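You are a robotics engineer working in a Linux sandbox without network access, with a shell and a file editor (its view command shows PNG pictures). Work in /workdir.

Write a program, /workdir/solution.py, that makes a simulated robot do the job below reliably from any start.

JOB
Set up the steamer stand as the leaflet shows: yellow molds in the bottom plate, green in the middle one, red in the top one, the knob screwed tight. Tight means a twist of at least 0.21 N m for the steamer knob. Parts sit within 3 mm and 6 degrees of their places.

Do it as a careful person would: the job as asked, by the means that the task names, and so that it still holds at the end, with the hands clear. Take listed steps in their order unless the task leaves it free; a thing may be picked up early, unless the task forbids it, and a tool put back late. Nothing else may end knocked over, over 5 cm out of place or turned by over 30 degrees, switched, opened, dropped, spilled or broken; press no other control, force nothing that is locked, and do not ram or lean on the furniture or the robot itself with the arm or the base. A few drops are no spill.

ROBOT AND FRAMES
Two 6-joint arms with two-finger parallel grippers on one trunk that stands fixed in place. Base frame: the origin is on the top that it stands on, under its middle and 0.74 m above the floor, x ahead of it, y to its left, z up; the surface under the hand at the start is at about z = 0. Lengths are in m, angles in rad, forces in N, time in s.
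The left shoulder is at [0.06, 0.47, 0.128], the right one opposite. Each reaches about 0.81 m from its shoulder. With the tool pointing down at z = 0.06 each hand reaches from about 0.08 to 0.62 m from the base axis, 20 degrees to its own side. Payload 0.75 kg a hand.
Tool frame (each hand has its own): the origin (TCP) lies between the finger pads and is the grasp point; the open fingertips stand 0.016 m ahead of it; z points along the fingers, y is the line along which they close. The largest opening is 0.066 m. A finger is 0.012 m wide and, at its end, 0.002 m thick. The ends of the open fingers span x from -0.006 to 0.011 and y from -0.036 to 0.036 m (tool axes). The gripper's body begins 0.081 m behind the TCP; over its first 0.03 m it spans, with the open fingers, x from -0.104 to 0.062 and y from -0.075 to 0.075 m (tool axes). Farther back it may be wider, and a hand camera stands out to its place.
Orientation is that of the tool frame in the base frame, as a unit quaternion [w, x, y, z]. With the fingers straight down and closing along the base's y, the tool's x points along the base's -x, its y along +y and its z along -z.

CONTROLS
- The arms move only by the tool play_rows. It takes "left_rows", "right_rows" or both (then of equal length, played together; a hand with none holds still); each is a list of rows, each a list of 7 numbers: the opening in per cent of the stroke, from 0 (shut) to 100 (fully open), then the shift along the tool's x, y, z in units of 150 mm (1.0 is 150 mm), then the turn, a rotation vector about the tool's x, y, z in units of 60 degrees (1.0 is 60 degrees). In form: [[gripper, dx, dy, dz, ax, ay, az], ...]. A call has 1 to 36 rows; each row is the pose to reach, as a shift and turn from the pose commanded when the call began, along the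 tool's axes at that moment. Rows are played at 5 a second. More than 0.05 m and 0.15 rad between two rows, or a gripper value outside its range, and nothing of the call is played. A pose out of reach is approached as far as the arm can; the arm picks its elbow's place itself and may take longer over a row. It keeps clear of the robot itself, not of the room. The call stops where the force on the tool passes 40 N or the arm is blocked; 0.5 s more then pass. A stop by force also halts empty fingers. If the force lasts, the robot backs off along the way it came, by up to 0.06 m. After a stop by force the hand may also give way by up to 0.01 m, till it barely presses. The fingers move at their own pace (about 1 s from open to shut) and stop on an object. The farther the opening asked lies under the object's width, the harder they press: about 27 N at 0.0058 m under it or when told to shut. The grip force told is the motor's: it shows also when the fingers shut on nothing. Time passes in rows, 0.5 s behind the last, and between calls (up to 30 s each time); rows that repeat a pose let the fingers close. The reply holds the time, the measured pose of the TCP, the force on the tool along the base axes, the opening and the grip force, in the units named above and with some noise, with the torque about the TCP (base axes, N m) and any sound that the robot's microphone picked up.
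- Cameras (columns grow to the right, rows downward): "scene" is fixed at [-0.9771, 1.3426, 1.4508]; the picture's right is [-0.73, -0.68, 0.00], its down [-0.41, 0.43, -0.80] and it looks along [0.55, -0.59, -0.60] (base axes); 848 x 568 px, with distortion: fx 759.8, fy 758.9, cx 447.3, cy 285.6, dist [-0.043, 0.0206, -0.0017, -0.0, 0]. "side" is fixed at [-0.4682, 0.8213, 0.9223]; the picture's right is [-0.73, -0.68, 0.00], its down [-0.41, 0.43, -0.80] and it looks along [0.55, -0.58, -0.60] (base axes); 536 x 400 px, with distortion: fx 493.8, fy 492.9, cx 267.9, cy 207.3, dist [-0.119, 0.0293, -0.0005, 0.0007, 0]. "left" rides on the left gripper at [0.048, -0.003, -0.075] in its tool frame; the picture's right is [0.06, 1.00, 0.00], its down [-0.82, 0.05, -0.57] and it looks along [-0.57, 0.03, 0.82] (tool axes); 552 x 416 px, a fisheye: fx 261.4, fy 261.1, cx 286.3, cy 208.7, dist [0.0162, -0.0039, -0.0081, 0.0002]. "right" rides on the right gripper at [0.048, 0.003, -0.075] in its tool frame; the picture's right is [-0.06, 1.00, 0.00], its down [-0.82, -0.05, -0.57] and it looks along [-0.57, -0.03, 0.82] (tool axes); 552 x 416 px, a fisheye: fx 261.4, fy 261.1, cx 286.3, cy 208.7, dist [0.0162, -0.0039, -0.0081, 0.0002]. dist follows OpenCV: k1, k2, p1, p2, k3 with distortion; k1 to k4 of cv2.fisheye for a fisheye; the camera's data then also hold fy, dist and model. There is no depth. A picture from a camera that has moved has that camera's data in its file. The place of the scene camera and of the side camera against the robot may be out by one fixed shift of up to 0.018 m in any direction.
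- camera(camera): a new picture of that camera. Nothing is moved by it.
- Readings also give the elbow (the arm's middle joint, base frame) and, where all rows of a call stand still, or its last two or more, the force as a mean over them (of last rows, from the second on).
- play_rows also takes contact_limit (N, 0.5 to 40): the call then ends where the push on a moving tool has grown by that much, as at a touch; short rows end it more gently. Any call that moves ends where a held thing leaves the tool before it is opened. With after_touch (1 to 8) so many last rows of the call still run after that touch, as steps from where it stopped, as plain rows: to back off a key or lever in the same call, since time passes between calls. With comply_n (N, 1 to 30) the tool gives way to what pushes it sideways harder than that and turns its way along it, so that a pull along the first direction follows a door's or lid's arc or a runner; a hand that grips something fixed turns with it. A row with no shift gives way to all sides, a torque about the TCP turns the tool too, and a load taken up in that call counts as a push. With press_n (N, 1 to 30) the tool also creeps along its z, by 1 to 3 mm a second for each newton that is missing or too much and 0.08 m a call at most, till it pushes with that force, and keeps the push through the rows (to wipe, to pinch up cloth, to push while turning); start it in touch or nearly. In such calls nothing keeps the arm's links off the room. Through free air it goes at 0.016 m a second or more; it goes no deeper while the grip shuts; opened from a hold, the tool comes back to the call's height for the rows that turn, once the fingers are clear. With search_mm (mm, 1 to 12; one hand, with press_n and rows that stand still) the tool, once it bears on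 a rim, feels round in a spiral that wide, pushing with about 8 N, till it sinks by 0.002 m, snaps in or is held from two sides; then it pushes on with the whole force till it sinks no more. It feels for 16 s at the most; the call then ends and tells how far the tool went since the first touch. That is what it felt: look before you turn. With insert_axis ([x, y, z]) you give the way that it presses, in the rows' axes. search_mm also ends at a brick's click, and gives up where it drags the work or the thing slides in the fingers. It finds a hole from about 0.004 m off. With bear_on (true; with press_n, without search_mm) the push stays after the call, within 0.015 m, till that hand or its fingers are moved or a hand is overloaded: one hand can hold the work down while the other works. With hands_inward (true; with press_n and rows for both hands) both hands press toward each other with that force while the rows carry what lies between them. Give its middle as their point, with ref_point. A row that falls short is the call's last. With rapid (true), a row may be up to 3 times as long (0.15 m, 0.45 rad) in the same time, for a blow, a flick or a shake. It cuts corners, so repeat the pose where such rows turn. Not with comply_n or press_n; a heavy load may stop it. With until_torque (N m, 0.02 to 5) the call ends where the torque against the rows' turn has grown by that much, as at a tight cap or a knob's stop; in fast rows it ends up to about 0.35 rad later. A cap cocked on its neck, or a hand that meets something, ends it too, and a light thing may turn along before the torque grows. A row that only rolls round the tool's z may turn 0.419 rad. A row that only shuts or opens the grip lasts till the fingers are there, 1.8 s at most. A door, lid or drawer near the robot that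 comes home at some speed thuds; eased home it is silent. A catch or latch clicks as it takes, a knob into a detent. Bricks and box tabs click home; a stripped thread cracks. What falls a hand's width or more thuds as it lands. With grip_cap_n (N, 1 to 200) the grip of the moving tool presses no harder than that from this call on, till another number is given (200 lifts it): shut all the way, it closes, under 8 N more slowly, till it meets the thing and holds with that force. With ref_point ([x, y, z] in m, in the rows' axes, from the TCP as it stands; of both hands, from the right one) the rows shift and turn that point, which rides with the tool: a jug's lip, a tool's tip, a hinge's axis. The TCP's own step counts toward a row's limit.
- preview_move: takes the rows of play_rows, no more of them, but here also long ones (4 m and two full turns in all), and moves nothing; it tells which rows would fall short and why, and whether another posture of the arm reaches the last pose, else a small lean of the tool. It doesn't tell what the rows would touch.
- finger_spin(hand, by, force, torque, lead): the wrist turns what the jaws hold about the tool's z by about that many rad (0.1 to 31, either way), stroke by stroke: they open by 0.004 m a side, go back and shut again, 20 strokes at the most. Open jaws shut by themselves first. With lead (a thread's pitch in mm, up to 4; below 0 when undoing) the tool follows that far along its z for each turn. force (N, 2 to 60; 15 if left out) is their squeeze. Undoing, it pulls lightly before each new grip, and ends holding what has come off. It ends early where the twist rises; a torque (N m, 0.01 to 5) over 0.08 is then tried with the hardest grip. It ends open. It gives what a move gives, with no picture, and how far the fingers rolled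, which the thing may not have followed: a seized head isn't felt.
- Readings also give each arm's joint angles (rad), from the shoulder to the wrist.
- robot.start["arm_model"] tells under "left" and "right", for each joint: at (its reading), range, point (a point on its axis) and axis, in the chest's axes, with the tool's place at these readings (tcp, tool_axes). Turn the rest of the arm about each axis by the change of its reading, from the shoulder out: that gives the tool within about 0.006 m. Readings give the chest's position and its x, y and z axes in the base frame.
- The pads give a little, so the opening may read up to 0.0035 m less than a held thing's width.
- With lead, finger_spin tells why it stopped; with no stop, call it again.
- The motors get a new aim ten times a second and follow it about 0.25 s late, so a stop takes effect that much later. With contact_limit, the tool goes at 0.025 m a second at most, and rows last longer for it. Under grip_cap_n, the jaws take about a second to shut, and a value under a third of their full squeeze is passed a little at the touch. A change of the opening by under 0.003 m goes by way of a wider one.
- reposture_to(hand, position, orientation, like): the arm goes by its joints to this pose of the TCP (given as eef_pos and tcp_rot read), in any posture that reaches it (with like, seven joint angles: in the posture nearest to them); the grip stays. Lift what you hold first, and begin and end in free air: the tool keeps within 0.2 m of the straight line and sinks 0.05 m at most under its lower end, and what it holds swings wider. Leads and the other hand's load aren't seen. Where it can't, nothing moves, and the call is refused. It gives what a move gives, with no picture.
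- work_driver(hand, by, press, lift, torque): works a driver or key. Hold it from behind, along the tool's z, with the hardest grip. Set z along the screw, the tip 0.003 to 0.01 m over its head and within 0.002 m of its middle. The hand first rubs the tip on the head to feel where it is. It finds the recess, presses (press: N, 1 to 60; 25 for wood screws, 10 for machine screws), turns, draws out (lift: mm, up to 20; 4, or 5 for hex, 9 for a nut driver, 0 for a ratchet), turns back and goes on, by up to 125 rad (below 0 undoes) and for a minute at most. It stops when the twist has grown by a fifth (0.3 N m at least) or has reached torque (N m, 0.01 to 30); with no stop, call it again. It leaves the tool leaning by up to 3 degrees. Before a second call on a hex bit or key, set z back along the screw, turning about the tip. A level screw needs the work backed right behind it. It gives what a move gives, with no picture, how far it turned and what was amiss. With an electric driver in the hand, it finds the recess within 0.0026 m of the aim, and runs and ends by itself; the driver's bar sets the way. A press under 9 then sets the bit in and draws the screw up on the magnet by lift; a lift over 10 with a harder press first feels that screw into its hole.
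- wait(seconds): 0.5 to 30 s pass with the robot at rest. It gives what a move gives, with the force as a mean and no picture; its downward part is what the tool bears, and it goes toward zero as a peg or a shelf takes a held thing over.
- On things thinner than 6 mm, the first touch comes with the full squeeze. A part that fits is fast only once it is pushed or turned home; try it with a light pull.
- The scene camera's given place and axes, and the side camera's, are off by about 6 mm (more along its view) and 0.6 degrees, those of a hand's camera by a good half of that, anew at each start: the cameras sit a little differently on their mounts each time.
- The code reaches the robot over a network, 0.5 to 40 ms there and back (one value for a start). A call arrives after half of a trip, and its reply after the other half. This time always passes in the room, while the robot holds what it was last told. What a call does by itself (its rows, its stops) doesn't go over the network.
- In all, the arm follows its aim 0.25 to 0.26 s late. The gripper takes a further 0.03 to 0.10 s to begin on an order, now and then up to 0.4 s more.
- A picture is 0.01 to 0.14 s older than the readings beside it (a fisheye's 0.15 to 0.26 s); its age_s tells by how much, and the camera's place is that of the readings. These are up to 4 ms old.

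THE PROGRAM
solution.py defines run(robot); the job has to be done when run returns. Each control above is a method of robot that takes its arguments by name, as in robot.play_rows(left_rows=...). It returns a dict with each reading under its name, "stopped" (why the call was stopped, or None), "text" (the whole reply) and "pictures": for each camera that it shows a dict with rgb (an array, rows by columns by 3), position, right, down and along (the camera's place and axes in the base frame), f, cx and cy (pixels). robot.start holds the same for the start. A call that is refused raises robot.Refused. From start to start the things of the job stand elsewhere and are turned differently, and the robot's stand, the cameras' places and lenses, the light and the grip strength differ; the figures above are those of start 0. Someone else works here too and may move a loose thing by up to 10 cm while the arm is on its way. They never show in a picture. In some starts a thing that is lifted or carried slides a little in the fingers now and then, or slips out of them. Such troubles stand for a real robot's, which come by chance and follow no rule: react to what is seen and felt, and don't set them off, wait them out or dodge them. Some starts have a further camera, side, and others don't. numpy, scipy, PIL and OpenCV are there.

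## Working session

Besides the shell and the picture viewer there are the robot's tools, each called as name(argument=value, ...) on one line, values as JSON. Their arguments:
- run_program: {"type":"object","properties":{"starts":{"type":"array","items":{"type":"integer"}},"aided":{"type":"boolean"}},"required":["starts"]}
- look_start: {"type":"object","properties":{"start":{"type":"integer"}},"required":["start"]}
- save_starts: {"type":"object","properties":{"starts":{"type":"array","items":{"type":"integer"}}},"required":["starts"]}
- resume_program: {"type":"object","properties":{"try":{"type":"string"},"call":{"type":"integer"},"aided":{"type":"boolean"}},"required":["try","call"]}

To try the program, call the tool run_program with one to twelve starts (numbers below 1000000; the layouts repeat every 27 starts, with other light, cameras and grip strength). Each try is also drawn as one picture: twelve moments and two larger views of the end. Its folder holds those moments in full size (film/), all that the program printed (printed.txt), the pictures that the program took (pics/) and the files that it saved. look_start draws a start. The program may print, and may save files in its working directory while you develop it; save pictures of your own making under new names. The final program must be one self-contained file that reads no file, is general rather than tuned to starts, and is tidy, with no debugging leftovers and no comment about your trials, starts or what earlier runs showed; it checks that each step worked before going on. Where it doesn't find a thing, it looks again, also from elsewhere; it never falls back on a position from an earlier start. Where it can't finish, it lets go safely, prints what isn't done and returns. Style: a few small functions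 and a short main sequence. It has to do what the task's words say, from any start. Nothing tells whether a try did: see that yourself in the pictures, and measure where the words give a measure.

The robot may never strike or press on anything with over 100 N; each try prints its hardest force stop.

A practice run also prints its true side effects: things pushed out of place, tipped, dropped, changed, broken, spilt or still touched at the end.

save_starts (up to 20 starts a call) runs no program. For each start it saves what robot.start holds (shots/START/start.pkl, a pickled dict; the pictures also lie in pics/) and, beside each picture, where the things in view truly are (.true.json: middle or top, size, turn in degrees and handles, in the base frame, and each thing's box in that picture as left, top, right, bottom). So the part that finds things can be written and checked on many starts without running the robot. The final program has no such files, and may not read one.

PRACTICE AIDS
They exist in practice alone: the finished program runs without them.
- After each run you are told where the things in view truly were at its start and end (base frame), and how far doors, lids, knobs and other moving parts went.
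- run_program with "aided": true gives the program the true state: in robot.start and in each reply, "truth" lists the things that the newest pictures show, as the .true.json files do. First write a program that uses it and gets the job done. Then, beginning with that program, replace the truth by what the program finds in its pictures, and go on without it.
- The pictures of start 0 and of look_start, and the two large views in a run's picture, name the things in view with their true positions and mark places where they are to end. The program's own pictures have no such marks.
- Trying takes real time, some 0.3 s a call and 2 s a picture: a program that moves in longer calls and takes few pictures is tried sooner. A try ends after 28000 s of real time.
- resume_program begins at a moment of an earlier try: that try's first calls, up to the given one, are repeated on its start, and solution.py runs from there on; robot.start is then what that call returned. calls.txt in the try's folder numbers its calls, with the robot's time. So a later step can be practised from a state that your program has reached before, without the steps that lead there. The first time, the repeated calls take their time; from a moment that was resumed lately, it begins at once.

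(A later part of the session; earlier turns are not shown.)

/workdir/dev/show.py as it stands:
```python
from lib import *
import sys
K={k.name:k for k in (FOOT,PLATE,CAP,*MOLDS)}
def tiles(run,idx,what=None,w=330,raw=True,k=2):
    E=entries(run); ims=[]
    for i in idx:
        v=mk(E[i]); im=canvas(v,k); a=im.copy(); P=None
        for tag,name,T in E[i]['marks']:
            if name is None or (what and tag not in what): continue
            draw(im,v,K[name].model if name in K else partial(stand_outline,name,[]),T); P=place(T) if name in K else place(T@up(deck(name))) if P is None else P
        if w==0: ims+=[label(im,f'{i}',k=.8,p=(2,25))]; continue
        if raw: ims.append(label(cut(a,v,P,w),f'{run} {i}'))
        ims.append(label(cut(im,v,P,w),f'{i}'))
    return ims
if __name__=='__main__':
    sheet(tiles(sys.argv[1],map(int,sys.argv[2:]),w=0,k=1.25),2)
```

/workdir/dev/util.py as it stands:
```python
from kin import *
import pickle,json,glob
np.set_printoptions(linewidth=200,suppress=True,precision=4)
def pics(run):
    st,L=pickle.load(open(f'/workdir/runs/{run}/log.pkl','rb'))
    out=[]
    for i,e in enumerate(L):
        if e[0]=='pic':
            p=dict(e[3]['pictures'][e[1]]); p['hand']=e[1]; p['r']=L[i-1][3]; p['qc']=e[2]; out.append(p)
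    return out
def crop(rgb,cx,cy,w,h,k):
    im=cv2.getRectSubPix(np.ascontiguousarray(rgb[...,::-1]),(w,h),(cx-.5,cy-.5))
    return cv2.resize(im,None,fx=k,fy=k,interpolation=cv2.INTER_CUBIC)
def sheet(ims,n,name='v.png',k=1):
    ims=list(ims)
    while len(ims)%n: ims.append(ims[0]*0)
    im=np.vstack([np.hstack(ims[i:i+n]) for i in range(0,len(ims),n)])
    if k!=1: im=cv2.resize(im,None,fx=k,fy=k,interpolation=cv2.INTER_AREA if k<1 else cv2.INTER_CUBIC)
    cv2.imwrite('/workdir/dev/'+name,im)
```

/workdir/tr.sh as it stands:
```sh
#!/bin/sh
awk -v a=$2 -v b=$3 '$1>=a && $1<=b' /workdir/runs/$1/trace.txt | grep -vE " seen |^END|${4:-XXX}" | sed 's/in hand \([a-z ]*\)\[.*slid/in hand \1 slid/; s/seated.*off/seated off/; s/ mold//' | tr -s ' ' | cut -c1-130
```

View /workdir/dev/v.png

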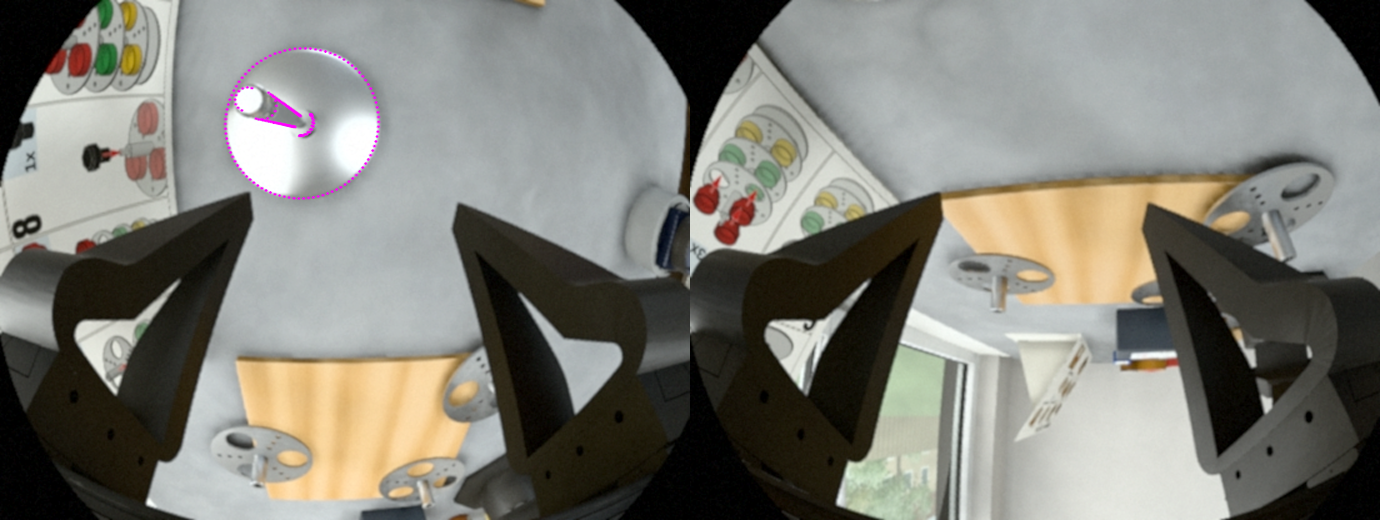

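run_program(starts=[0,2,37,8,15,24,28,12], aided=true)

```text
start 0: the program ran to its end; ended at 864 s after 357 calls; force stops 0; side effects: none; picture: runs/021_start0/film.png
truly, at the start (base frame, m): steamer foot middle [0.223, 0.068, 0.091], turned 30.0 degrees; steamer plate middle [0.217, 0.468, 0.033], turned -179.0 degrees; batter mold middle [0.245, -0.101, 0.024], turned -95.0 degrees; batter mold middle [0.302, -0.241, 0.024], turned -95.0 degrees; batter mold middle [0.378, -0.18, 0.024], turned -95.0 degrees; steamer plate middle [0.201, 0.259, 0.033], turned 29.0 degrees; batter mold middle [0.239, -0.167, 0.024], turned -95.0 degrees; batter mold middle [0.315, -0.107, 0.024], turned -95.0 degrees; batter mold middle [0.372, -0.247, 0.024], turned -95.0 degrees; steamer plate middle [0.399, 0.347, 0.033], turned -32.0 degrees; batter mold middle [0.233, -0.234, 0.024], turned -95.0 degrees; batter mold middle [0.309, -0.174, 0.024], turned -95.0 degrees; batter mold middle [0.404, -0.101, 0.024], turned -109.0 degrees; steamer knob middle [0.296, -0.311, 0.028], turned -95.0 degrees; steamer mold board middle [0.305, -0.207, 0.005], turned -95.0 degrees; steamer stand leaflet middle [0.586, -0.038, 0.133], turned -87.0 degrees
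truly, at the end (base frame, m): steamer foot middle [0.223, 0.068, 0.091], turned 30.0 degrees; steamer plate middle [0.217, 0.468, 0.033], turned -179.0 degrees; batter mold middle [0.187, 0.085, 0.033], turned -72.0 degrees; batter mold middle [0.302, -0.241, 0.024], turned -95.0 degrees; batter mold middle [0.253, 0.09, 0.045], turned 109.0 degrees; steamer plate middle [0.222, 0.068, 0.053], turned 125.0 degrees; batter mold middle [0.239, -0.167, 0.024], turned -95.0 degrees; batter mold middle [0.315, -0.107, 0.024], turned -95.0 degrees; batter mold middle [0.372, -0.247, 0.024], turned -95.0 degrees; steamer plate middle [0.399, 0.347, 0.033], turned -32.0 degrees; batter mold middle [0.233, -0.234, 0.024], turned -95.0 degrees; batter mold middle [0.253, 0.09, 0.032], turned 106.0 degrees; batter mold middle [0.404, -0.101, 0.024], turned -109.0 degrees; steamer knob middle [0.296, -0.311, 0.028], turned -95.0 degrees; steamer plate board middle [0.333, 0.349, 0.005], turned -92.0 degrees; steamer mold board middle [0.305, -0.207, 0.005], turned -95.0 degrees
Trouble: the yellow mold does not sit in its hole
Trouble: the yellow mold does not sit in its hole
Trouble: the yellow mold does not sit in its hole
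Trouble: the yellow mold does not sit in its hole
Trouble: the yellow mold does not sit in its hole
Trouble: the yellow mold does not sit in its hole
Not done: yellow molds, plate 2, green molds, plate 3, red molds, knob

start 2: the program ran to its end; ended at 1016 s after 406 calls; force stops 0; side effects: none; picture: runs/021_start2/film.png
truly, at the start (base frame, m): steamer foot middle [0.241, 0.049, 0.091], turned 8.0 degrees; steamer plate middle [0.276, 0.394, 0.033], turned -90.0 degrees; batter mold middle [0.179, -0.148, 0.014], turned -100.0 degrees; batter mold middle [0.343, -0.297, 0.024], turned -87.0 degrees; batter mold middle [0.41, -0.226, 0.024], turned -87.0 degrees; steamer plate middle [0.186, 0.225, 0.03], turned 101.0 degrees; batter mold middle [0.27, -0.234, 0.024], turned -87.0 degrees; batter mold middle [0.336, -0.163, 0.024], turned -87.0 degrees; batter mold middle [0.413, -0.293, 0.024], turned -87.0 degrees; steamer plate middle [0.406, 0.32, 0.033], turned -30.0 degrees; batter mold middle [0.273, -0.301, 0.024], turned -87.0 degrees; batter mold middle [0.34, -0.23, 0.024], turned -87.0 degrees; batter mold middle [0.406, -0.159, 0.024], turned -87.0 degrees; steamer knob middle [0.347, -0.368, 0.028], turned -87.0 degrees; steamer mold board middle [0.342, -0.263, 0.005], turned -87.0 degrees; steamer stand leaflet middle [0.595, -0.06, 0.133], turned -87.0 degrees
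truly, at the end (base frame, m): steamer foot middle [0.246, -0.007, 0.091], turned 12.0 degrees; steamer plate middle [0.276, 0.394, 0.033], turned -90.0 degrees; batter mold middle [0.26, 0.031, 0.033], turned 59.0 degrees; batter mold middle [0.33, -0.297, 0.024], turned 23.0 degrees; batter mold middle [0.206, -0.011, 0.033], turned -80.0 degrees; steamer plate middle [0.245, -0.006, 0.053], turned 157.0 degrees; batter mold middle [0.27, -0.234, 0.024], turned -87.0 degrees; batter mold middle [0.268, -0.039, 0.058], turned 132.0 degrees; batter mold middle [0.268, -0.039, 0.045], turned 33.0 degrees; steamer plate middle [0.406, 0.32, 0.033], turned -30.0 degrees; batter mold middle [0.269, -0.3, 0.024], turned -88.0 degrees; batter mold middle [0.268, -0.039, 0.032], turned 55.0 degrees; batter mold middle [0.406, -0.159, 0.024], turned -87.0 degrees; steamer knob middle [0.347, -0.368, 0.028], turned -87.0 degrees; steamer plate board middle [0.34, 0.32, 0.005], turned -90.0 degrees; steamer mold board middle [0.342, -0.263, 0.005], turned -87.0 degrees
Trouble: the left hand met something
Trouble: the left hand met something
Trouble: a yellow mold has left its hole
Trouble: the yellow mold does not sit in its hole
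Trouble: the yellow mold does not sit in its hole
Trouble: the right hand met something
Trouble: the right hand met something
Trouble: the right hand met something
Not done: yellow molds, plate 2, green molds, plate 3, red molds, knob

start 37: the program ran to its end; ended at 1018 s after 434 calls; force stops 0; side effects: none; picture: runs/021_start37/film.png
truly, at the start (base frame, m): steamer foot middle [0.349, -0.004, 0.091], turned -153.0 degrees; steamer plate middle [0.211, 0.444, 0.033], turned 93.0 degrees; batter mold middle [0.27, -0.141, 0.024], turned -96.0 degrees; batter mold middle [0.326, -0.282, 0.024], turned -96.0 degrees; batter mold middle [0.44, -0.223, 0.024], turned -41.0 degrees; steamer plate middle [0.301, 0.216, 0.032], turned -4.0 degrees; batter mold middle [0.263, -0.208, 0.024], turned -96.0 degrees; batter mold middle [0.34, -0.149, 0.024], turned -96.0 degrees; batter mold middle [0.395, -0.289, 0.024], turned -96.0 degrees; steamer plate middle [0.475, 0.396, 0.033], turned 83.0 degrees; batter mold middle [0.256, -0.275, 0.024], turned -96.0 degrees; batter mold middle [0.333, -0.215, 0.024], turned -96.0 degrees; batter mold middle [0.467, -0.152, 0.018], turned 98.0 degrees; steamer knob middle [0.337, -0.346, 0.028], turned 38.0 degrees; steamer mold board middle [0.329, -0.248, 0.005], turned -96.0 degrees; steamer stand leaflet middle [0.612, 0.043, 0.133], turned -92.0 degrees
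truly, at the end (base frame, m): steamer foot middle [0.268, 0.057, 0.091], turned -153.0 degrees; steamer plate middle [0.211, 0.444, 0.033], turned 93.0 degrees; batter mold middle [0.236, 0.084, 0.033], turned -67.0 degrees; batter mold middle [0.326, -0.282, 0.024], turned -96.0 degrees; batter mold middle [0.305, 0.069, 0.046], turned -175.0 degrees; steamer plate middle [0.268, 0.057, 0.053], turned 109.0 degrees; batter mold middle [0.263, -0.208, 0.024], turned -96.0 degrees; batter mold middle [0.305, 0.07, 0.033], turned -67.0 degrees; batter mold middle [0.395, -0.289, 0.024], turned -96.0 degrees; steamer plate middle [0.475, 0.396, 0.033], turned 83.0 degrees; batter mold middle [0.256, -0.275, 0.024], turned -96.0 degrees; batter mold middle [0.26, 0.018, 0.033], turned 36.0 degrees; batter mold middle [0.467, -0.152, 0.018], turned 98.0 degrees; steamer knob middle [0.337, -0.346, 0.028], turned 38.0 degrees; steamer mold board middle [0.329, -0.248, 0.005], turned -96.0 degrees; steamer plate board middle [0.348, 0.369, 0.005], turned -87.0 degrees
Trouble: a yellow mold has left its hole
Trouble: the yellow mold does not sit in its hole
Trouble: the yellow mold does not sit in its hole
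Trouble: the yellow mold does not sit in its hole
Trouble: the yellow mold does not sit in its hole
Trouble: there is no sure way to grip the yellow mold
Not done: yellow molds, plate 2, green molds, plate 3, red molds, knob

start 8: the program ran to its end; ended at 747 s after 308 calls; force stops 0; side effects: none; picture: runs/021_start8/film.png
truly, at the start (base frame, m): steamer foot middle [0.391, 0.038, 0.091], turned 162.0 degrees; steamer plate middle [0.278, 0.373, 0.033], turned -98.0 degrees; batter mold middle [0.248, -0.199, 0.024], turned -80.0 degrees; batter mold middle [0.329, -0.323, 0.024], turned 172.0 degrees; batter mold middle [0.397, -0.242, 0.024], turned -80.0 degrees; steamer plate middle [0.182, 0.151, 0.031], turned -121.0 degrees; batter mold middle [0.259, -0.266, 0.024], turned -80.0 degrees; batter mold middle [0.317, -0.188, 0.024], turned -80.0 degrees; batter mold middle [0.408, -0.308, 0.024], turned -80.0 degrees; steamer plate middle [0.396, 0.281, 0.033], turned -38.0 degrees; batter mold middle [0.27, -0.332, 0.024], turned -80.0 degrees; batter mold middle [0.328, -0.254, 0.024], turned -80.0 degrees; batter mold middle [0.386, -0.176, 0.024], turned -80.0 degrees; steamer knob middle [0.351, -0.39, 0.028], turned -80.0 degrees; steamer mold board middle [0.333, -0.286, 0.005], turned -80.0 degrees; steamer plate board middle [0.33, 0.291, 0.005], turned -98.0 degrees
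truly, at the end (base frame, m): steamer foot middle [0.274, 0.04, 0.091], turned 161.0 degrees; steamer plate middle [0.278, 0.373, 0.033], turned -98.0 degrees; batter mold middle [0.266, 0.078, 0.033], turned -160.0 degrees; batter mold middle [0.329, -0.323, 0.024], turned 172.0 degrees; batter mold middle [0.312, 0.026, 0.033], turned 26.0 degrees; steamer plate middle [0.273, 0.039, 0.053], turned 71.0 degrees; batter mold middle [0.259, -0.266, 0.024], turned -80.0 degrees; batter mold middle [0.403, -0.243, 0.024], turned 118.0 degrees; batter mold middle [0.408, -0.308, 0.024], turned -80.0 degrees; steamer plate middle [0.396, 0.281, 0.033], turned -38.0 degrees; batter mold middle [0.27, -0.332, 0.024], turned -80.0 degrees; batter mold middle [0.328, -0.254, 0.024], turned -80.0 degrees; batter mold middle [0.386, -0.176, 0.024], turned -80.0 degrees; steamer knob middle [0.351, -0.39, 0.028], turned -80.0 degrees; steamer plate board middle [0.33, 0.291, 0.005], turned -98.0 degrees; steamer mold board middle [0.333, -0.286, 0.005], turned -80.0 degrees
Trouble: a yellow mold has left its hole
Trouble: the right hand met something
Trouble: the right arm has no clear way
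Trouble: there is no sure way to grip the yellow mold
Trouble: there is no sure way to grip the yellow mold
Trouble: there is no sure way to grip the yellow mold
Not done: yellow molds, plate 2, green molds, plate 3, red molds, knob

start 15: the program ran to its end; ended at 999 s after 388 calls; force stops 1, the hardest at 43 N; side effects: none; picture: runs/021_start15/film.png
truly, at the start (base frame, m): steamer foot middle [0.158, 0.048, 0.091], turned 43.0 degrees; steamer plate middle [0.276, 0.394, 0.033], turned -90.0 degrees; batter mold middle [0.172, -0.148, 0.014], turned 83.0 degrees; batter mold middle [0.339, -0.279, 0.024], turned -88.0 degrees; batter mold middle [0.468, -0.207, 0.018], turned 148.0 degrees; steamer plate middle [0.276, 0.246, 0.033], turned -90.0 degrees; batter mold middle [0.267, -0.214, 0.024], turned -88.0 degrees; batter mold middle [0.288, -0.15, 0.024], turned 159.0 degrees; batter mold middle [0.409, -0.277, 0.024], turned -88.0 degrees; steamer plate middle [0.406, 0.32, 0.033], turned -30.0 degrees; batter mold middle [0.269, -0.281, 0.024], turned -88.0 degrees; batter mold middle [0.337, -0.212, 0.024], turned -88.0 degrees; batter mold middle [0.405, -0.143, 0.024], turned -88.0 degrees; steamer knob middle [0.341, -0.35, 0.028], turned -88.0 degrees; steamer mold board middle [0.338, -0.245, 0.005], turned -88.0 degrees; steamer plate board middle [0.34, 0.32, 0.005], turned -90.0 degrees
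truly, at the end (base frame, m): steamer foot middle [0.229, 0.047, 0.091], turned 56.0 degrees; steamer plate middle [0.276, 0.394, 0.033], turned -90.0 degrees; batter mold middle [0.2, 0.075, 0.032], turned 0.0 degrees; batter mold middle [0.339, -0.279, 0.024], turned -88.0 degrees; batter mold middle [0.468, -0.207, 0.018], turned 148.0 degrees; steamer plate middle [0.229, 0.047, 0.053], turned -14.0 degrees; batter mold middle [0.267, -0.214, 0.024], turned -88.0 degrees; batter mold middle [0.336, -0.21, 0.024], turned 43.0 degrees; batter mold middle [0.409, -0.277, 0.024], turned -88.0 degrees; steamer plate middle [0.406, 0.32, 0.033], turned -30.0 degrees; batter mold middle [0.269, -0.281, 0.024], turned -88.0 degrees; batter mold middle [0.2, 0.075, 0.045], turned 14.0 degrees; batter mold middle [0.408, -0.147, 0.024], turned -84.0 degrees; steamer knob middle [0.341, -0.35, 0.028], turned -88.0 degrees; steamer plate board middle [0.34, 0.32, 0.005], turned -90.0 degrees; steamer mold board middle [0.338, -0.245, 0.005], turned -88.0 degrees
Trouble: a yellow mold has left its hole
Trouble: the yellow mold does not sit in its hole
Trouble: the right arm stopped: stopped in row 31 (right hand): the force on the tool passed its limit at 43 N (the readings are from after the stop); the commanded pose is now the measured one
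Trouble: the right arm has no clear way
Trouble: the yellow mold does not sit in its hole
Trouble: there is no sure way to grip the yellow mold
Not done: yellow molds, plate 2, green molds, plate 3, red molds, knob

start 24: the program ran to its end; ended at 929 s after 395 calls; force stops 0; side effects: none; picture: runs/021_start24/film.png
truly, at the start (base frame, m): steamer foot middle [0.193, 0.055, 0.091], turned 158.0 degrees; steamer plate middle [0.276, 0.394, 0.033], turned -90.0 degrees; batter mold middle [0.217, -0.131, 0.018], turned 12.0 degrees; batter mold middle [0.332, -0.299, 0.024], turned -97.0 degrees; batter mold middle [0.409, -0.24, 0.024], turned -97.0 degrees; steamer plate middle [0.276, 0.246, 0.033], turned -90.0 degrees; batter mold middle [0.27, -0.224, 0.024], turned -97.0 degrees; batter mold middle [0.348, -0.165, 0.024], turned -97.0 degrees; batter mold middle [0.401, -0.307, 0.024], turned -97.0 degrees; steamer plate middle [0.406, 0.32, 0.033], turned -30.0 degrees; batter mold middle [0.262, -0.29, 0.024], turned -97.0 degrees; batter mold middle [0.34, -0.232, 0.024], turned -97.0 degrees; batter mold middle [0.417, -0.174, 0.024], turned -97.0 degrees; steamer knob middle [0.324, -0.369, 0.028], turned -97.0 degrees; steamer mold board middle [0.336, -0.265, 0.005], turned -97.0 degrees; steamer plate board middle [0.34, 0.32, 0.005], turned -90.0 degrees
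truly, at the end (base frame, m): steamer foot middle [0.228, 0.058, 0.091], turned 156.0 degrees; steamer plate middle [0.276, 0.394, 0.033], turned -90.0 degrees; batter mold middle [0.217, -0.131, 0.018], turned 12.0 degrees; batter mold middle [0.201, 0.087, 0.033], turned 166.0 degrees; batter mold middle [0.268, 0.067, 0.033], turned 58.0 degrees; steamer plate middle [0.228, 0.058, 0.053], turned -17.0 degrees; batter mold middle [0.27, -0.224, 0.024], turned -97.0 degrees; batter mold middle [0.348, -0.165, 0.024], turned -97.0 degrees; batter mold middle [0.217, 0.021, 0.033], turned 17.0 degrees; steamer plate middle [0.406, 0.32, 0.033], turned -30.0 degrees; batter mold middle [0.262, -0.29, 0.024], turned -97.0 degrees; batter mold middle [0.217, 0.021, 0.046], turned 64.0 degrees; batter mold middle [0.417, -0.174, 0.024], turned -97.0 degrees; steamer knob middle [0.324, -0.369, 0.028], turned -97.0 degrees; steamer plate board middle [0.34, 0.32, 0.005], turned -90.0 degrees; steamer mold board middle [0.336, -0.265, 0.005], turned -97.0 degrees
Trouble: a yellow mold has left its hole
Trouble: a yellow mold has left its hole
Trouble: a yellow mold has left its hole
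Trouble: a yellow mold has left its hole
Trouble: the yellow mold does not sit in its hole
Trouble: the yellow mold does not sit in its hole
Not done: yellow molds, plate 2, green molds, plate 3, red molds, knob

start 28: the program ran to its end; ended at 730 s after 312 calls; force stops 0; side effects: none; picture: runs/021_start28/film.png
truly, at the start (base frame, m): steamer foot middle [0.206, 0.064, 0.091], turned -96.0 degrees; steamer plate middle [0.226, 0.444, 0.033], turned -90.0 degrees; batter mold middle [0.221, -0.062, 0.024], turned -101.0 degrees; batter mold middle [0.264, -0.207, 0.024], turned -101.0 degrees; batter mold middle [0.346, -0.154, 0.024], turned -101.0 degrees; steamer plate middle [0.226, 0.296, 0.033], turned -90.0 degrees; batter mold middle [0.208, -0.128, 0.024], turned -101.0 degrees; batter mold middle [0.29, -0.075, 0.024], turned -101.0 degrees; batter mold middle [0.333, -0.22, 0.024], turned -101.0 degrees; steamer plate middle [0.356, 0.37, 0.033], turned -30.0 degrees; batter mold middle [0.195, -0.193, 0.024], turned -101.0 degrees; batter mold middle [0.277, -0.141, 0.024], turned -101.0 degrees; batter mold middle [0.409, -0.096, 0.019], turned 108.0 degrees; steamer knob middle [0.25, -0.276, 0.028], turned -101.0 degrees; steamer mold board middle [0.271, -0.173, 0.005], turned -101.0 degrees; steamer stand leaflet middle [0.556, 0.072, 0.133], turned -90.0 degrees
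truly, at the end (base frame, m): steamer foot middle [0.23, 0.063, 0.091], turned -96.0 degrees; steamer plate middle [0.226, 0.444, 0.033], turned -90.0 degrees; batter mold middle [0.204, 0.093, 0.033], turned 140.0 degrees; batter mold middle [0.217, 0.026, 0.033], turned 48.0 degrees; batter mold middle [0.27, 0.072, 0.033], turned -100.0 degrees; steamer plate middle [0.23, 0.063, 0.053], turned -18.0 degrees; batter mold middle [0.208, -0.128, 0.024], turned -101.0 degrees; batter mold middle [0.29, -0.075, 0.024], turned -101.0 degrees; batter mold middle [0.333, -0.22, 0.024], turned -101.0 degrees; steamer plate middle [0.23, 0.063, 0.098], turned -133.0 degrees; batter mold middle [0.195, -0.193, 0.024], turned -101.0 degrees; batter mold middle [0.277, -0.141, 0.024], turned -101.0 degrees; batter mold middle [0.409, -0.096, 0.019], turned 108.0 degrees; steamer knob middle [0.25, -0.276, 0.028], turned -101.0 degrees; steamer plate board middle [0.29, 0.37, 0.005], turned -90.0 degrees; steamer mold board middle [0.271, -0.173, 0.005], turned -101.0 degrees
Trouble: the stand is not where it was
Trouble: the stand is not where it was
Trouble: the stand is not where it was
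Trouble: the stand is not where it was
Trouble: the stand is not where it was
Trouble: the stand is not where it was
Not done: plate 2, green molds, plate 3, red molds, knob

start 12: the program ran to its end; ended at 1248 s after 507 calls; force stops 0; side effects: none; picture: runs/021_start12/film.png
truly, at the start (base frame, m): steamer foot middle [0.407, -0.057, 0.091], turned -32.0 degrees; steamer plate middle [0.245, 0.402, 0.033], turned 15.0 degrees; batter mold middle [0.253, -0.23, 0.024], turned -84.0 degrees; batter mold middle [0.337, -0.356, 0.024], turned -84.0 degrees; batter mold middle [0.399, -0.281, 0.024], turned -84.0 degrees; steamer plate middle [0.193, 0.198, 0.031], turned -21.0 degrees; batter mold middle [0.26, -0.296, 0.024], turned -84.0 degrees; batter mold middle [0.322, -0.222, 0.024], turned -84.0 degrees; batter mold middle [0.425, -0.343, 0.024], turned -92.0 degrees; steamer plate middle [0.469, 0.319, 0.033], turned -89.0 degrees; batter mold middle [0.267, -0.363, 0.024], turned -84.0 degrees; batter mold middle [0.33, -0.289, 0.024], turned -84.0 degrees; batter mold middle [0.392, -0.215, 0.024], turned -84.0 degrees; steamer knob middle [0.344, -0.426, 0.028], turned -84.0 degrees; steamer mold board middle [0.333, -0.322, 0.005], turned -84.0 degrees; steamer stand leaflet middle [0.609, -0.044, 0.133], turned -89.0 degrees
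truly, at the end (base frame, m): steamer foot middle [0.273, 0.048, 0.091], turned -33.0 degrees; steamer plate middle [0.245, 0.402, 0.033], turned 15.0 degrees; batter mold middle [0.258, 0.011, 0.033], turned -97.0 degrees; batter mold middle [0.337, -0.356, 0.024], turned -84.0 degrees; batter mold middle [0.249, 0.08, 0.046], turned -135.0 degrees; steamer plate middle [0.274, 0.048, 0.053], turned 97.0 degrees; batter mold middle [0.26, -0.296, 0.024], turned -84.0 degrees; batter mold middle [0.313, 0.053, 0.033], turned 124.0 degrees; batter mold middle [0.425, -0.343, 0.024], turned -92.0 degrees; steamer plate middle [0.469, 0.319, 0.033], turned -89.0 degrees; batter mold middle [0.267, -0.363, 0.024], turned -84.0 degrees; batter mold middle [0.33, -0.289, 0.024], turned -84.0 degrees; batter mold middle [0.249, 0.08, 0.033], turned -156.0 degrees; steamer knob middle [0.344, -0.426, 0.028], turned -84.0 degrees; steamer plate board middle [0.34, 0.302, 0.005], turned -90.0 degrees; steamer mold board middle [0.333, -0.322, 0.005], turned -84.0 degrees
Trouble: the left hand met something
Trouble: the left hand met something
Trouble: a yellow mold has left its hole
Trouble: the yellow mold does not sit in its hole
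Trouble: the yellow mold does not sit in its hole
Trouble: the yellow mold does not sit in its hole
Trouble: the yellow mold does not sit in its hole
Trouble: the yellow mold does not sit in its hole
Not done: yellow molds, plate 2, green molds, plate 3, red molds, knob
```

```bash
cd /workdir; ./tr.sh 021_start24 30 70 "peck|in hand|plan"| head -60; ./tr.sh 021_start0 25 50 "peck|in hand|plan"| head -30
```

```text
30 stand 1 [230.3 54.7 -0.9] t[0.1 0.1] h-108.4 [] 0.71
30 shares [0. 0. 0.]
32 again yellow [ 335. -296.8 22.4] t[ 0.2 -0. ] h0.0 0.81
34 again yellow [ 336.3 -297.6 21.8] t[0.1 0.1] h0.0 0.8
36 stand 1 [229.6 57.4 -0.3] t[ 0.1 -0.1] h-108.4 [] 0.82
36 down True [-0.8 -1.2 4. ]
38 seated off [-0.7 1.9 0.9] t[ 0.3 -0.6] h-131.3 0.72
40 again yellow [ 412.4 -237.7 22. ] t[ 0.2 -0. ] h0.0 0.75
42 again yellow [ 412.3 -237.2 22.3] t[ 0.2 -0.1] h0.0 0.78
44 stand 1 [228.5 56.6 -1.4] t[0.1 0.1] h-108.3 [2] 0.79
44 down True [ 0.5 -0.3 4. ]
46 seated off [ 1.3 -0.9 0.8] t[ 0.2 -0.5] h-10.7 0.7
48 again yellow [ 404.9 -303.5 22.7] t[ 1.3 -0.5] h0.2 0.62
50 stand 1 [227.1 58.2 -1.1] t[0.3 0.1] h-108.4 [2, 1] 0.7
50 down True [-0. -0.2 3.4]
52 seated off [-0. 0.4 -1. ] t[1.1 0.4] h108.3 0.55
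53 stand 1 [230.4 54.3 -0.5] t[0. 0.1] h-109.1 [2, 1, 0] 0.59
53 shares [0. 0.56 0.83]
53 TROUBLE a yellow has left its hole
58 stand 1 [230.4 53.9 -0.7] t[0. 0.1] h-108.0 [2, 1] 0.57
58 shares [0. 0.58 0.87]
60 again yellow [215.4 18.8 31.7] t[ 0. -0.1] h0.0 0.67
62 stand 1 [228. 56.9 -1.4] t[0.3 0.1] h-109.2 [2, 1] 0.61
62 down True [-0.2 -0. 1.4]
64 seated off [0.1 0.3 0.1] t[0.6 1. ] h108.9 0.55
65 stand 1 [229.9 53.8 -1.1] t[0.2 0.1] h-109.8 [2, 1, 0] 0.62
65 shares [0. 0.52 0.84]
65 TROUBLE a yellow has left its hole
70 stand 1 [230.3 54.6 -0.8] t[0.1 0.1] h-108.2 [2, 1] 0.56
70 shares [0. 0.57 0.85]
26 stand 0 [224.4 70.2 0.3] t[ 0.2 -0. ] h-106.9 [] 0.57
26 down True [ 0.1 -0.9 0.5] [-0.9, -0.1, 2.7]
27 stand 1 [223. 71.4 -0.8] t[ 0. -0.1] h-107.2 [] 0.72
27 line 0.2684
28 stand 1 [223.9 70.2 -0.5] t[-0.2 0.1] h-108.3 [] 0.67
28 shares [0. 0. 0.]
30 again yellow [246. -97.9 24.6] t[-0.2 -0. ] h-0.0 0.81
32 stand 1 [223.1 69.3 -3.1] t[-0.1 -0.3] h-108.2 [] 0.97
32 down True [ 0.7 -0.3 3.1]
34 seated off [-0.3 -0.1 1.2] t[ 0.3 -0. ] h-131.8 0.69
36 again yellow [ 310.8 -170.5 19. ] t[0. 0.] h-0.0 0.46
38 stand 1 [224.4 69.6 -0.9] t[-0.1 -0. ] h-108.0 [2] 0.73
38 down False [-0.2 1.8 8.8]
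40 seated off [0.3 0.9 5.6] t[-16.5 22.4] h-15.9 0.64
40 TROUBLE the yellow does not sit in its hole
45 stand 1 [223.9 69. -0.5] t[0. 0.1] h-107.2 [2] 0.62
45 shares [0. 0. 0.9]
47 again yellow [ 380.4 -177.2 24.9] t[-1.1 0.4] h-0.0 0.82
49 stand 1 [223.4 69.6 -1.2] t[-0.1 0. ] h-106.0 [2] 0.74
49 down False [ 1.8 1.6 13.1]
```

```bash
cd /workdir/dev; python3 - <<'E'
from show import *
sheet(tiles('021_start24',[53],w=0,k=1.25)+tiles('021_start0',[35,36,37,40,45],w=0,k=1.25),2)
E
cd ..;./tr.sh 021_start0 35 40; ./tr.sh 021_start28 55 80 "peck|in hand|plan"| head -30
```

```text
36 again yellow [ 310.8 -170.5 19. ] t[0. 0.] h-0.0 0.46
37 in hand yellow slid [ 10.7 -10.9 -0.9] t[-4. 5.] h-0.2 [0.12, 0.35] 0.0426
38 in hand yellow slid [-5.9 4.7 3.9] t[ 2. -2.4] h-0.1 [0.25, 0.33] 0.0426
38 stand 1 [224.4 69.6 -0.9] t[-0.1 -0. ] h-108.0 [2] 0.73
38 down False [-0.2 1.8 8.8]
40 seated off [0.3 0.9 5.6] t[-16.5 22.4] h-15.9 0.64
40 TROUBLE the yellow does not sit in its hole
55 stand 1 [229.8 66.1 -1.1] t[0.2 0. ] h-107.9 [2, 1, 0] 0.46
57 again plate [355.3 373.3 10.9] t[0.4 0.2] h0.4 0.95
60 stand 1 [228.8 64.2 -1.1] t[-0.1 -0. ] h-107.9 [2, 1, 0] 0.36
60 down True [2.1 0.7 1.2] [1.2, 0.2, 1.6]
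61 stand 2 [232.1 -55.6 1.3] t[0. 0.] h-154.6 [] 0.15
61 TROUBLE the stand is not where it was
66 stand 2 [231.5 -70.9 2.2] t[ 0. -0.] h-149.9 [] 0.12
66 TROUBLE the stand is not where it was
71 stand 2 [ 233.2 -115.2 1. ] t[0. 0.] h-92.7 [] 0.14
71 TROUBLE the stand is not where it was
76 stand 2 [231. -59.9 2.7] t[-0.1 -0. ] h-117.2 [] 0.12
76 TROUBLE the stand is not where it was
```

View /workdir/dev/v.png

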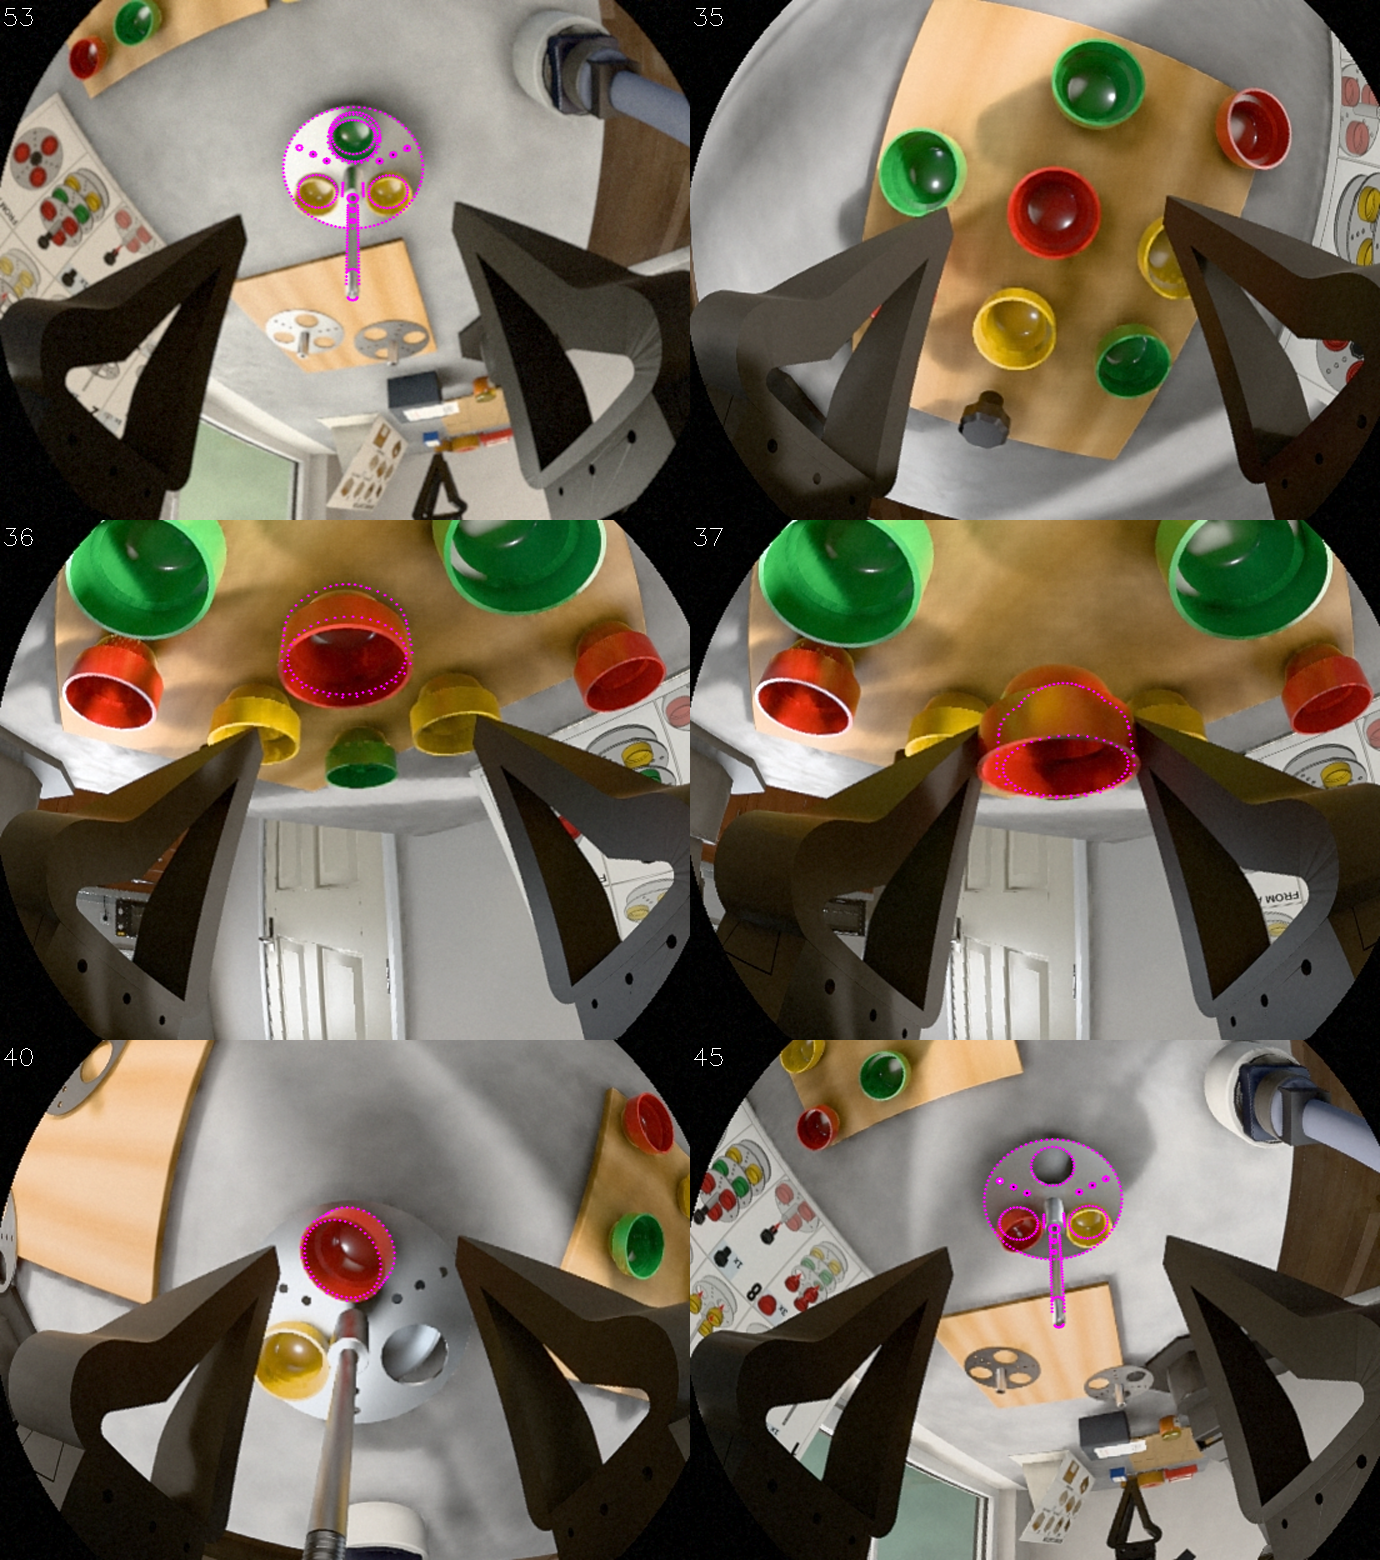

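```bash
cd /workdir/dev; cat t19.py; cat lib.py; python3 - <<'E'
from show import *
sheet(tiles('021_start28',[55,61],w=0,k=1.25),2)
E
```

```text
from t10 import *
def cases():
    for d in sorted(glob.glob('../runs/01[0458]*')):
        for e in entries(os.path.basename(d))[2:24]:
            if e['hand']=='right' and e['truth'] and e['tool'][1,3]<-.25 and e['tool'][2,3]>.2:
                K=[t for t in e['truth'] if t['name']=='steamer knob']
                if K: yield d[8:],mk(e),np.array(K[0]['centre'])
    for s in range(40):
        r=Rb(); r.start=pickle.load(open(f'../shots/{s}/start.pkl','rb')); a=Arm(r,'right'); a.picture=lambda:r.start['pictures']['right']
        yield s,a.look(),np.array([t for t in truth(s) if t['name']=='steamer knob'][0]['centre'])
for n,v,c in cases():
    if not v.sample(v.open,v.project(c+ring(.024,0.01,12)[:,:3])[None]).min(): continue
    places=up(CAP.rest) @ sweep(range(40, 540, 4), spread(320, 4) + 1000 * v.camera[1, 3]); near=gap(places,pose(c))<.035
    disc, halo = [np.vstack([ring(k * .016, 0, 12)[:, :3] for k in sizes]) for sizes in ((0.5, 0.75, 0.95), [1.5])]
    d,h=v.share(DARK,apply(places,disc)),v.share(DARK,apply(places,halo)); m=v.match(v.field(2), lambda eye: ring(.016, 0.002, 48), places)
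    print(n,*[f'{s[near].max():.2f}/{s[~near].max():.2f}' for s in (d-h/2-.5,m-.3,d-h/2+m-.7)],end=' | ')
import glob,pickle,json,os,time
for _f in sorted(glob.glob('/workdir/src/[a-y]_*.py')): exec(compile(open(_f).read(),_f,'exec'))
from util import crop,sheet
np.set_printoptions(linewidth=200,suppress=True,precision=4)
def canvas(v,k=2,g=.8,mask=False):
    im=(255*(v.lens['rgb'][...,::-1]/255.)**g).astype(np.uint8)
    if mask: im[...,0][v.open==0]=150
    return cv2.resize(im,None,fx=k,fy=k,interpolation=cv2.INTER_CUBIC)
def draw(im,v,model,T,col=(255,0,255)):
    k=im.shape[1]/v.rgb.shape[1]
    for u in xy(v.project(apply(T,v.outline(model,T)[:,:3]))): cv2.circle(im,tuple(np.rint(((u+.5)*k-.5)*16).astype(int).tolist()),12,col,-1,cv2.LINE_AA,4)
    return im
def cut(im,v,P,w,h=None):
    k=im.shape[1]/v.rgb.shape[1]; return cv2.getRectSubPix(im,(w,h or w),tuple((xy(v.project(np.array(P)))*k).round().tolist()))
def fmt(T): return f'{(place(T)*1000).round(1)} t{(T[:2,2]/DEG).round(1)} h{heading(T)/DEG:.1f}'
def entries(run):
    d=glob.glob(f'/workdir/runs/{run}')[0]; L=pickle.load(open(d+'/views.pkl','rb'))
    F=sorted((f for f in glob.glob(d+'/pics/*.png') if not os.path.basename(f).startswith('000')),key=lambda f:int(os.path.basename(f).split('_')[0]))
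    for e,f in zip(L,F): e['file']=f
    return [e for e in L if 'file' in e]
def mk(e):
    v=View(dict(e['lens'],rgb=cv2.imread(e['file'])[...,::-1]),e['tool']@e['mount']); v.e=e; v.tool=e['tool']
    for c in finger_corners(e['opening']): v.hide(apply(e['tool'],c))
    return v
def label(im,s,p=(2,12),k=.4):
    cv2.putText(im,s,p,0,k,(0,0,0),3); cv2.putText(im,s,p,0,k,(255,255,255),1); return im
def xy(c): return np.stack([c.real,c.imag],-1)
def trace(*a): pass
```

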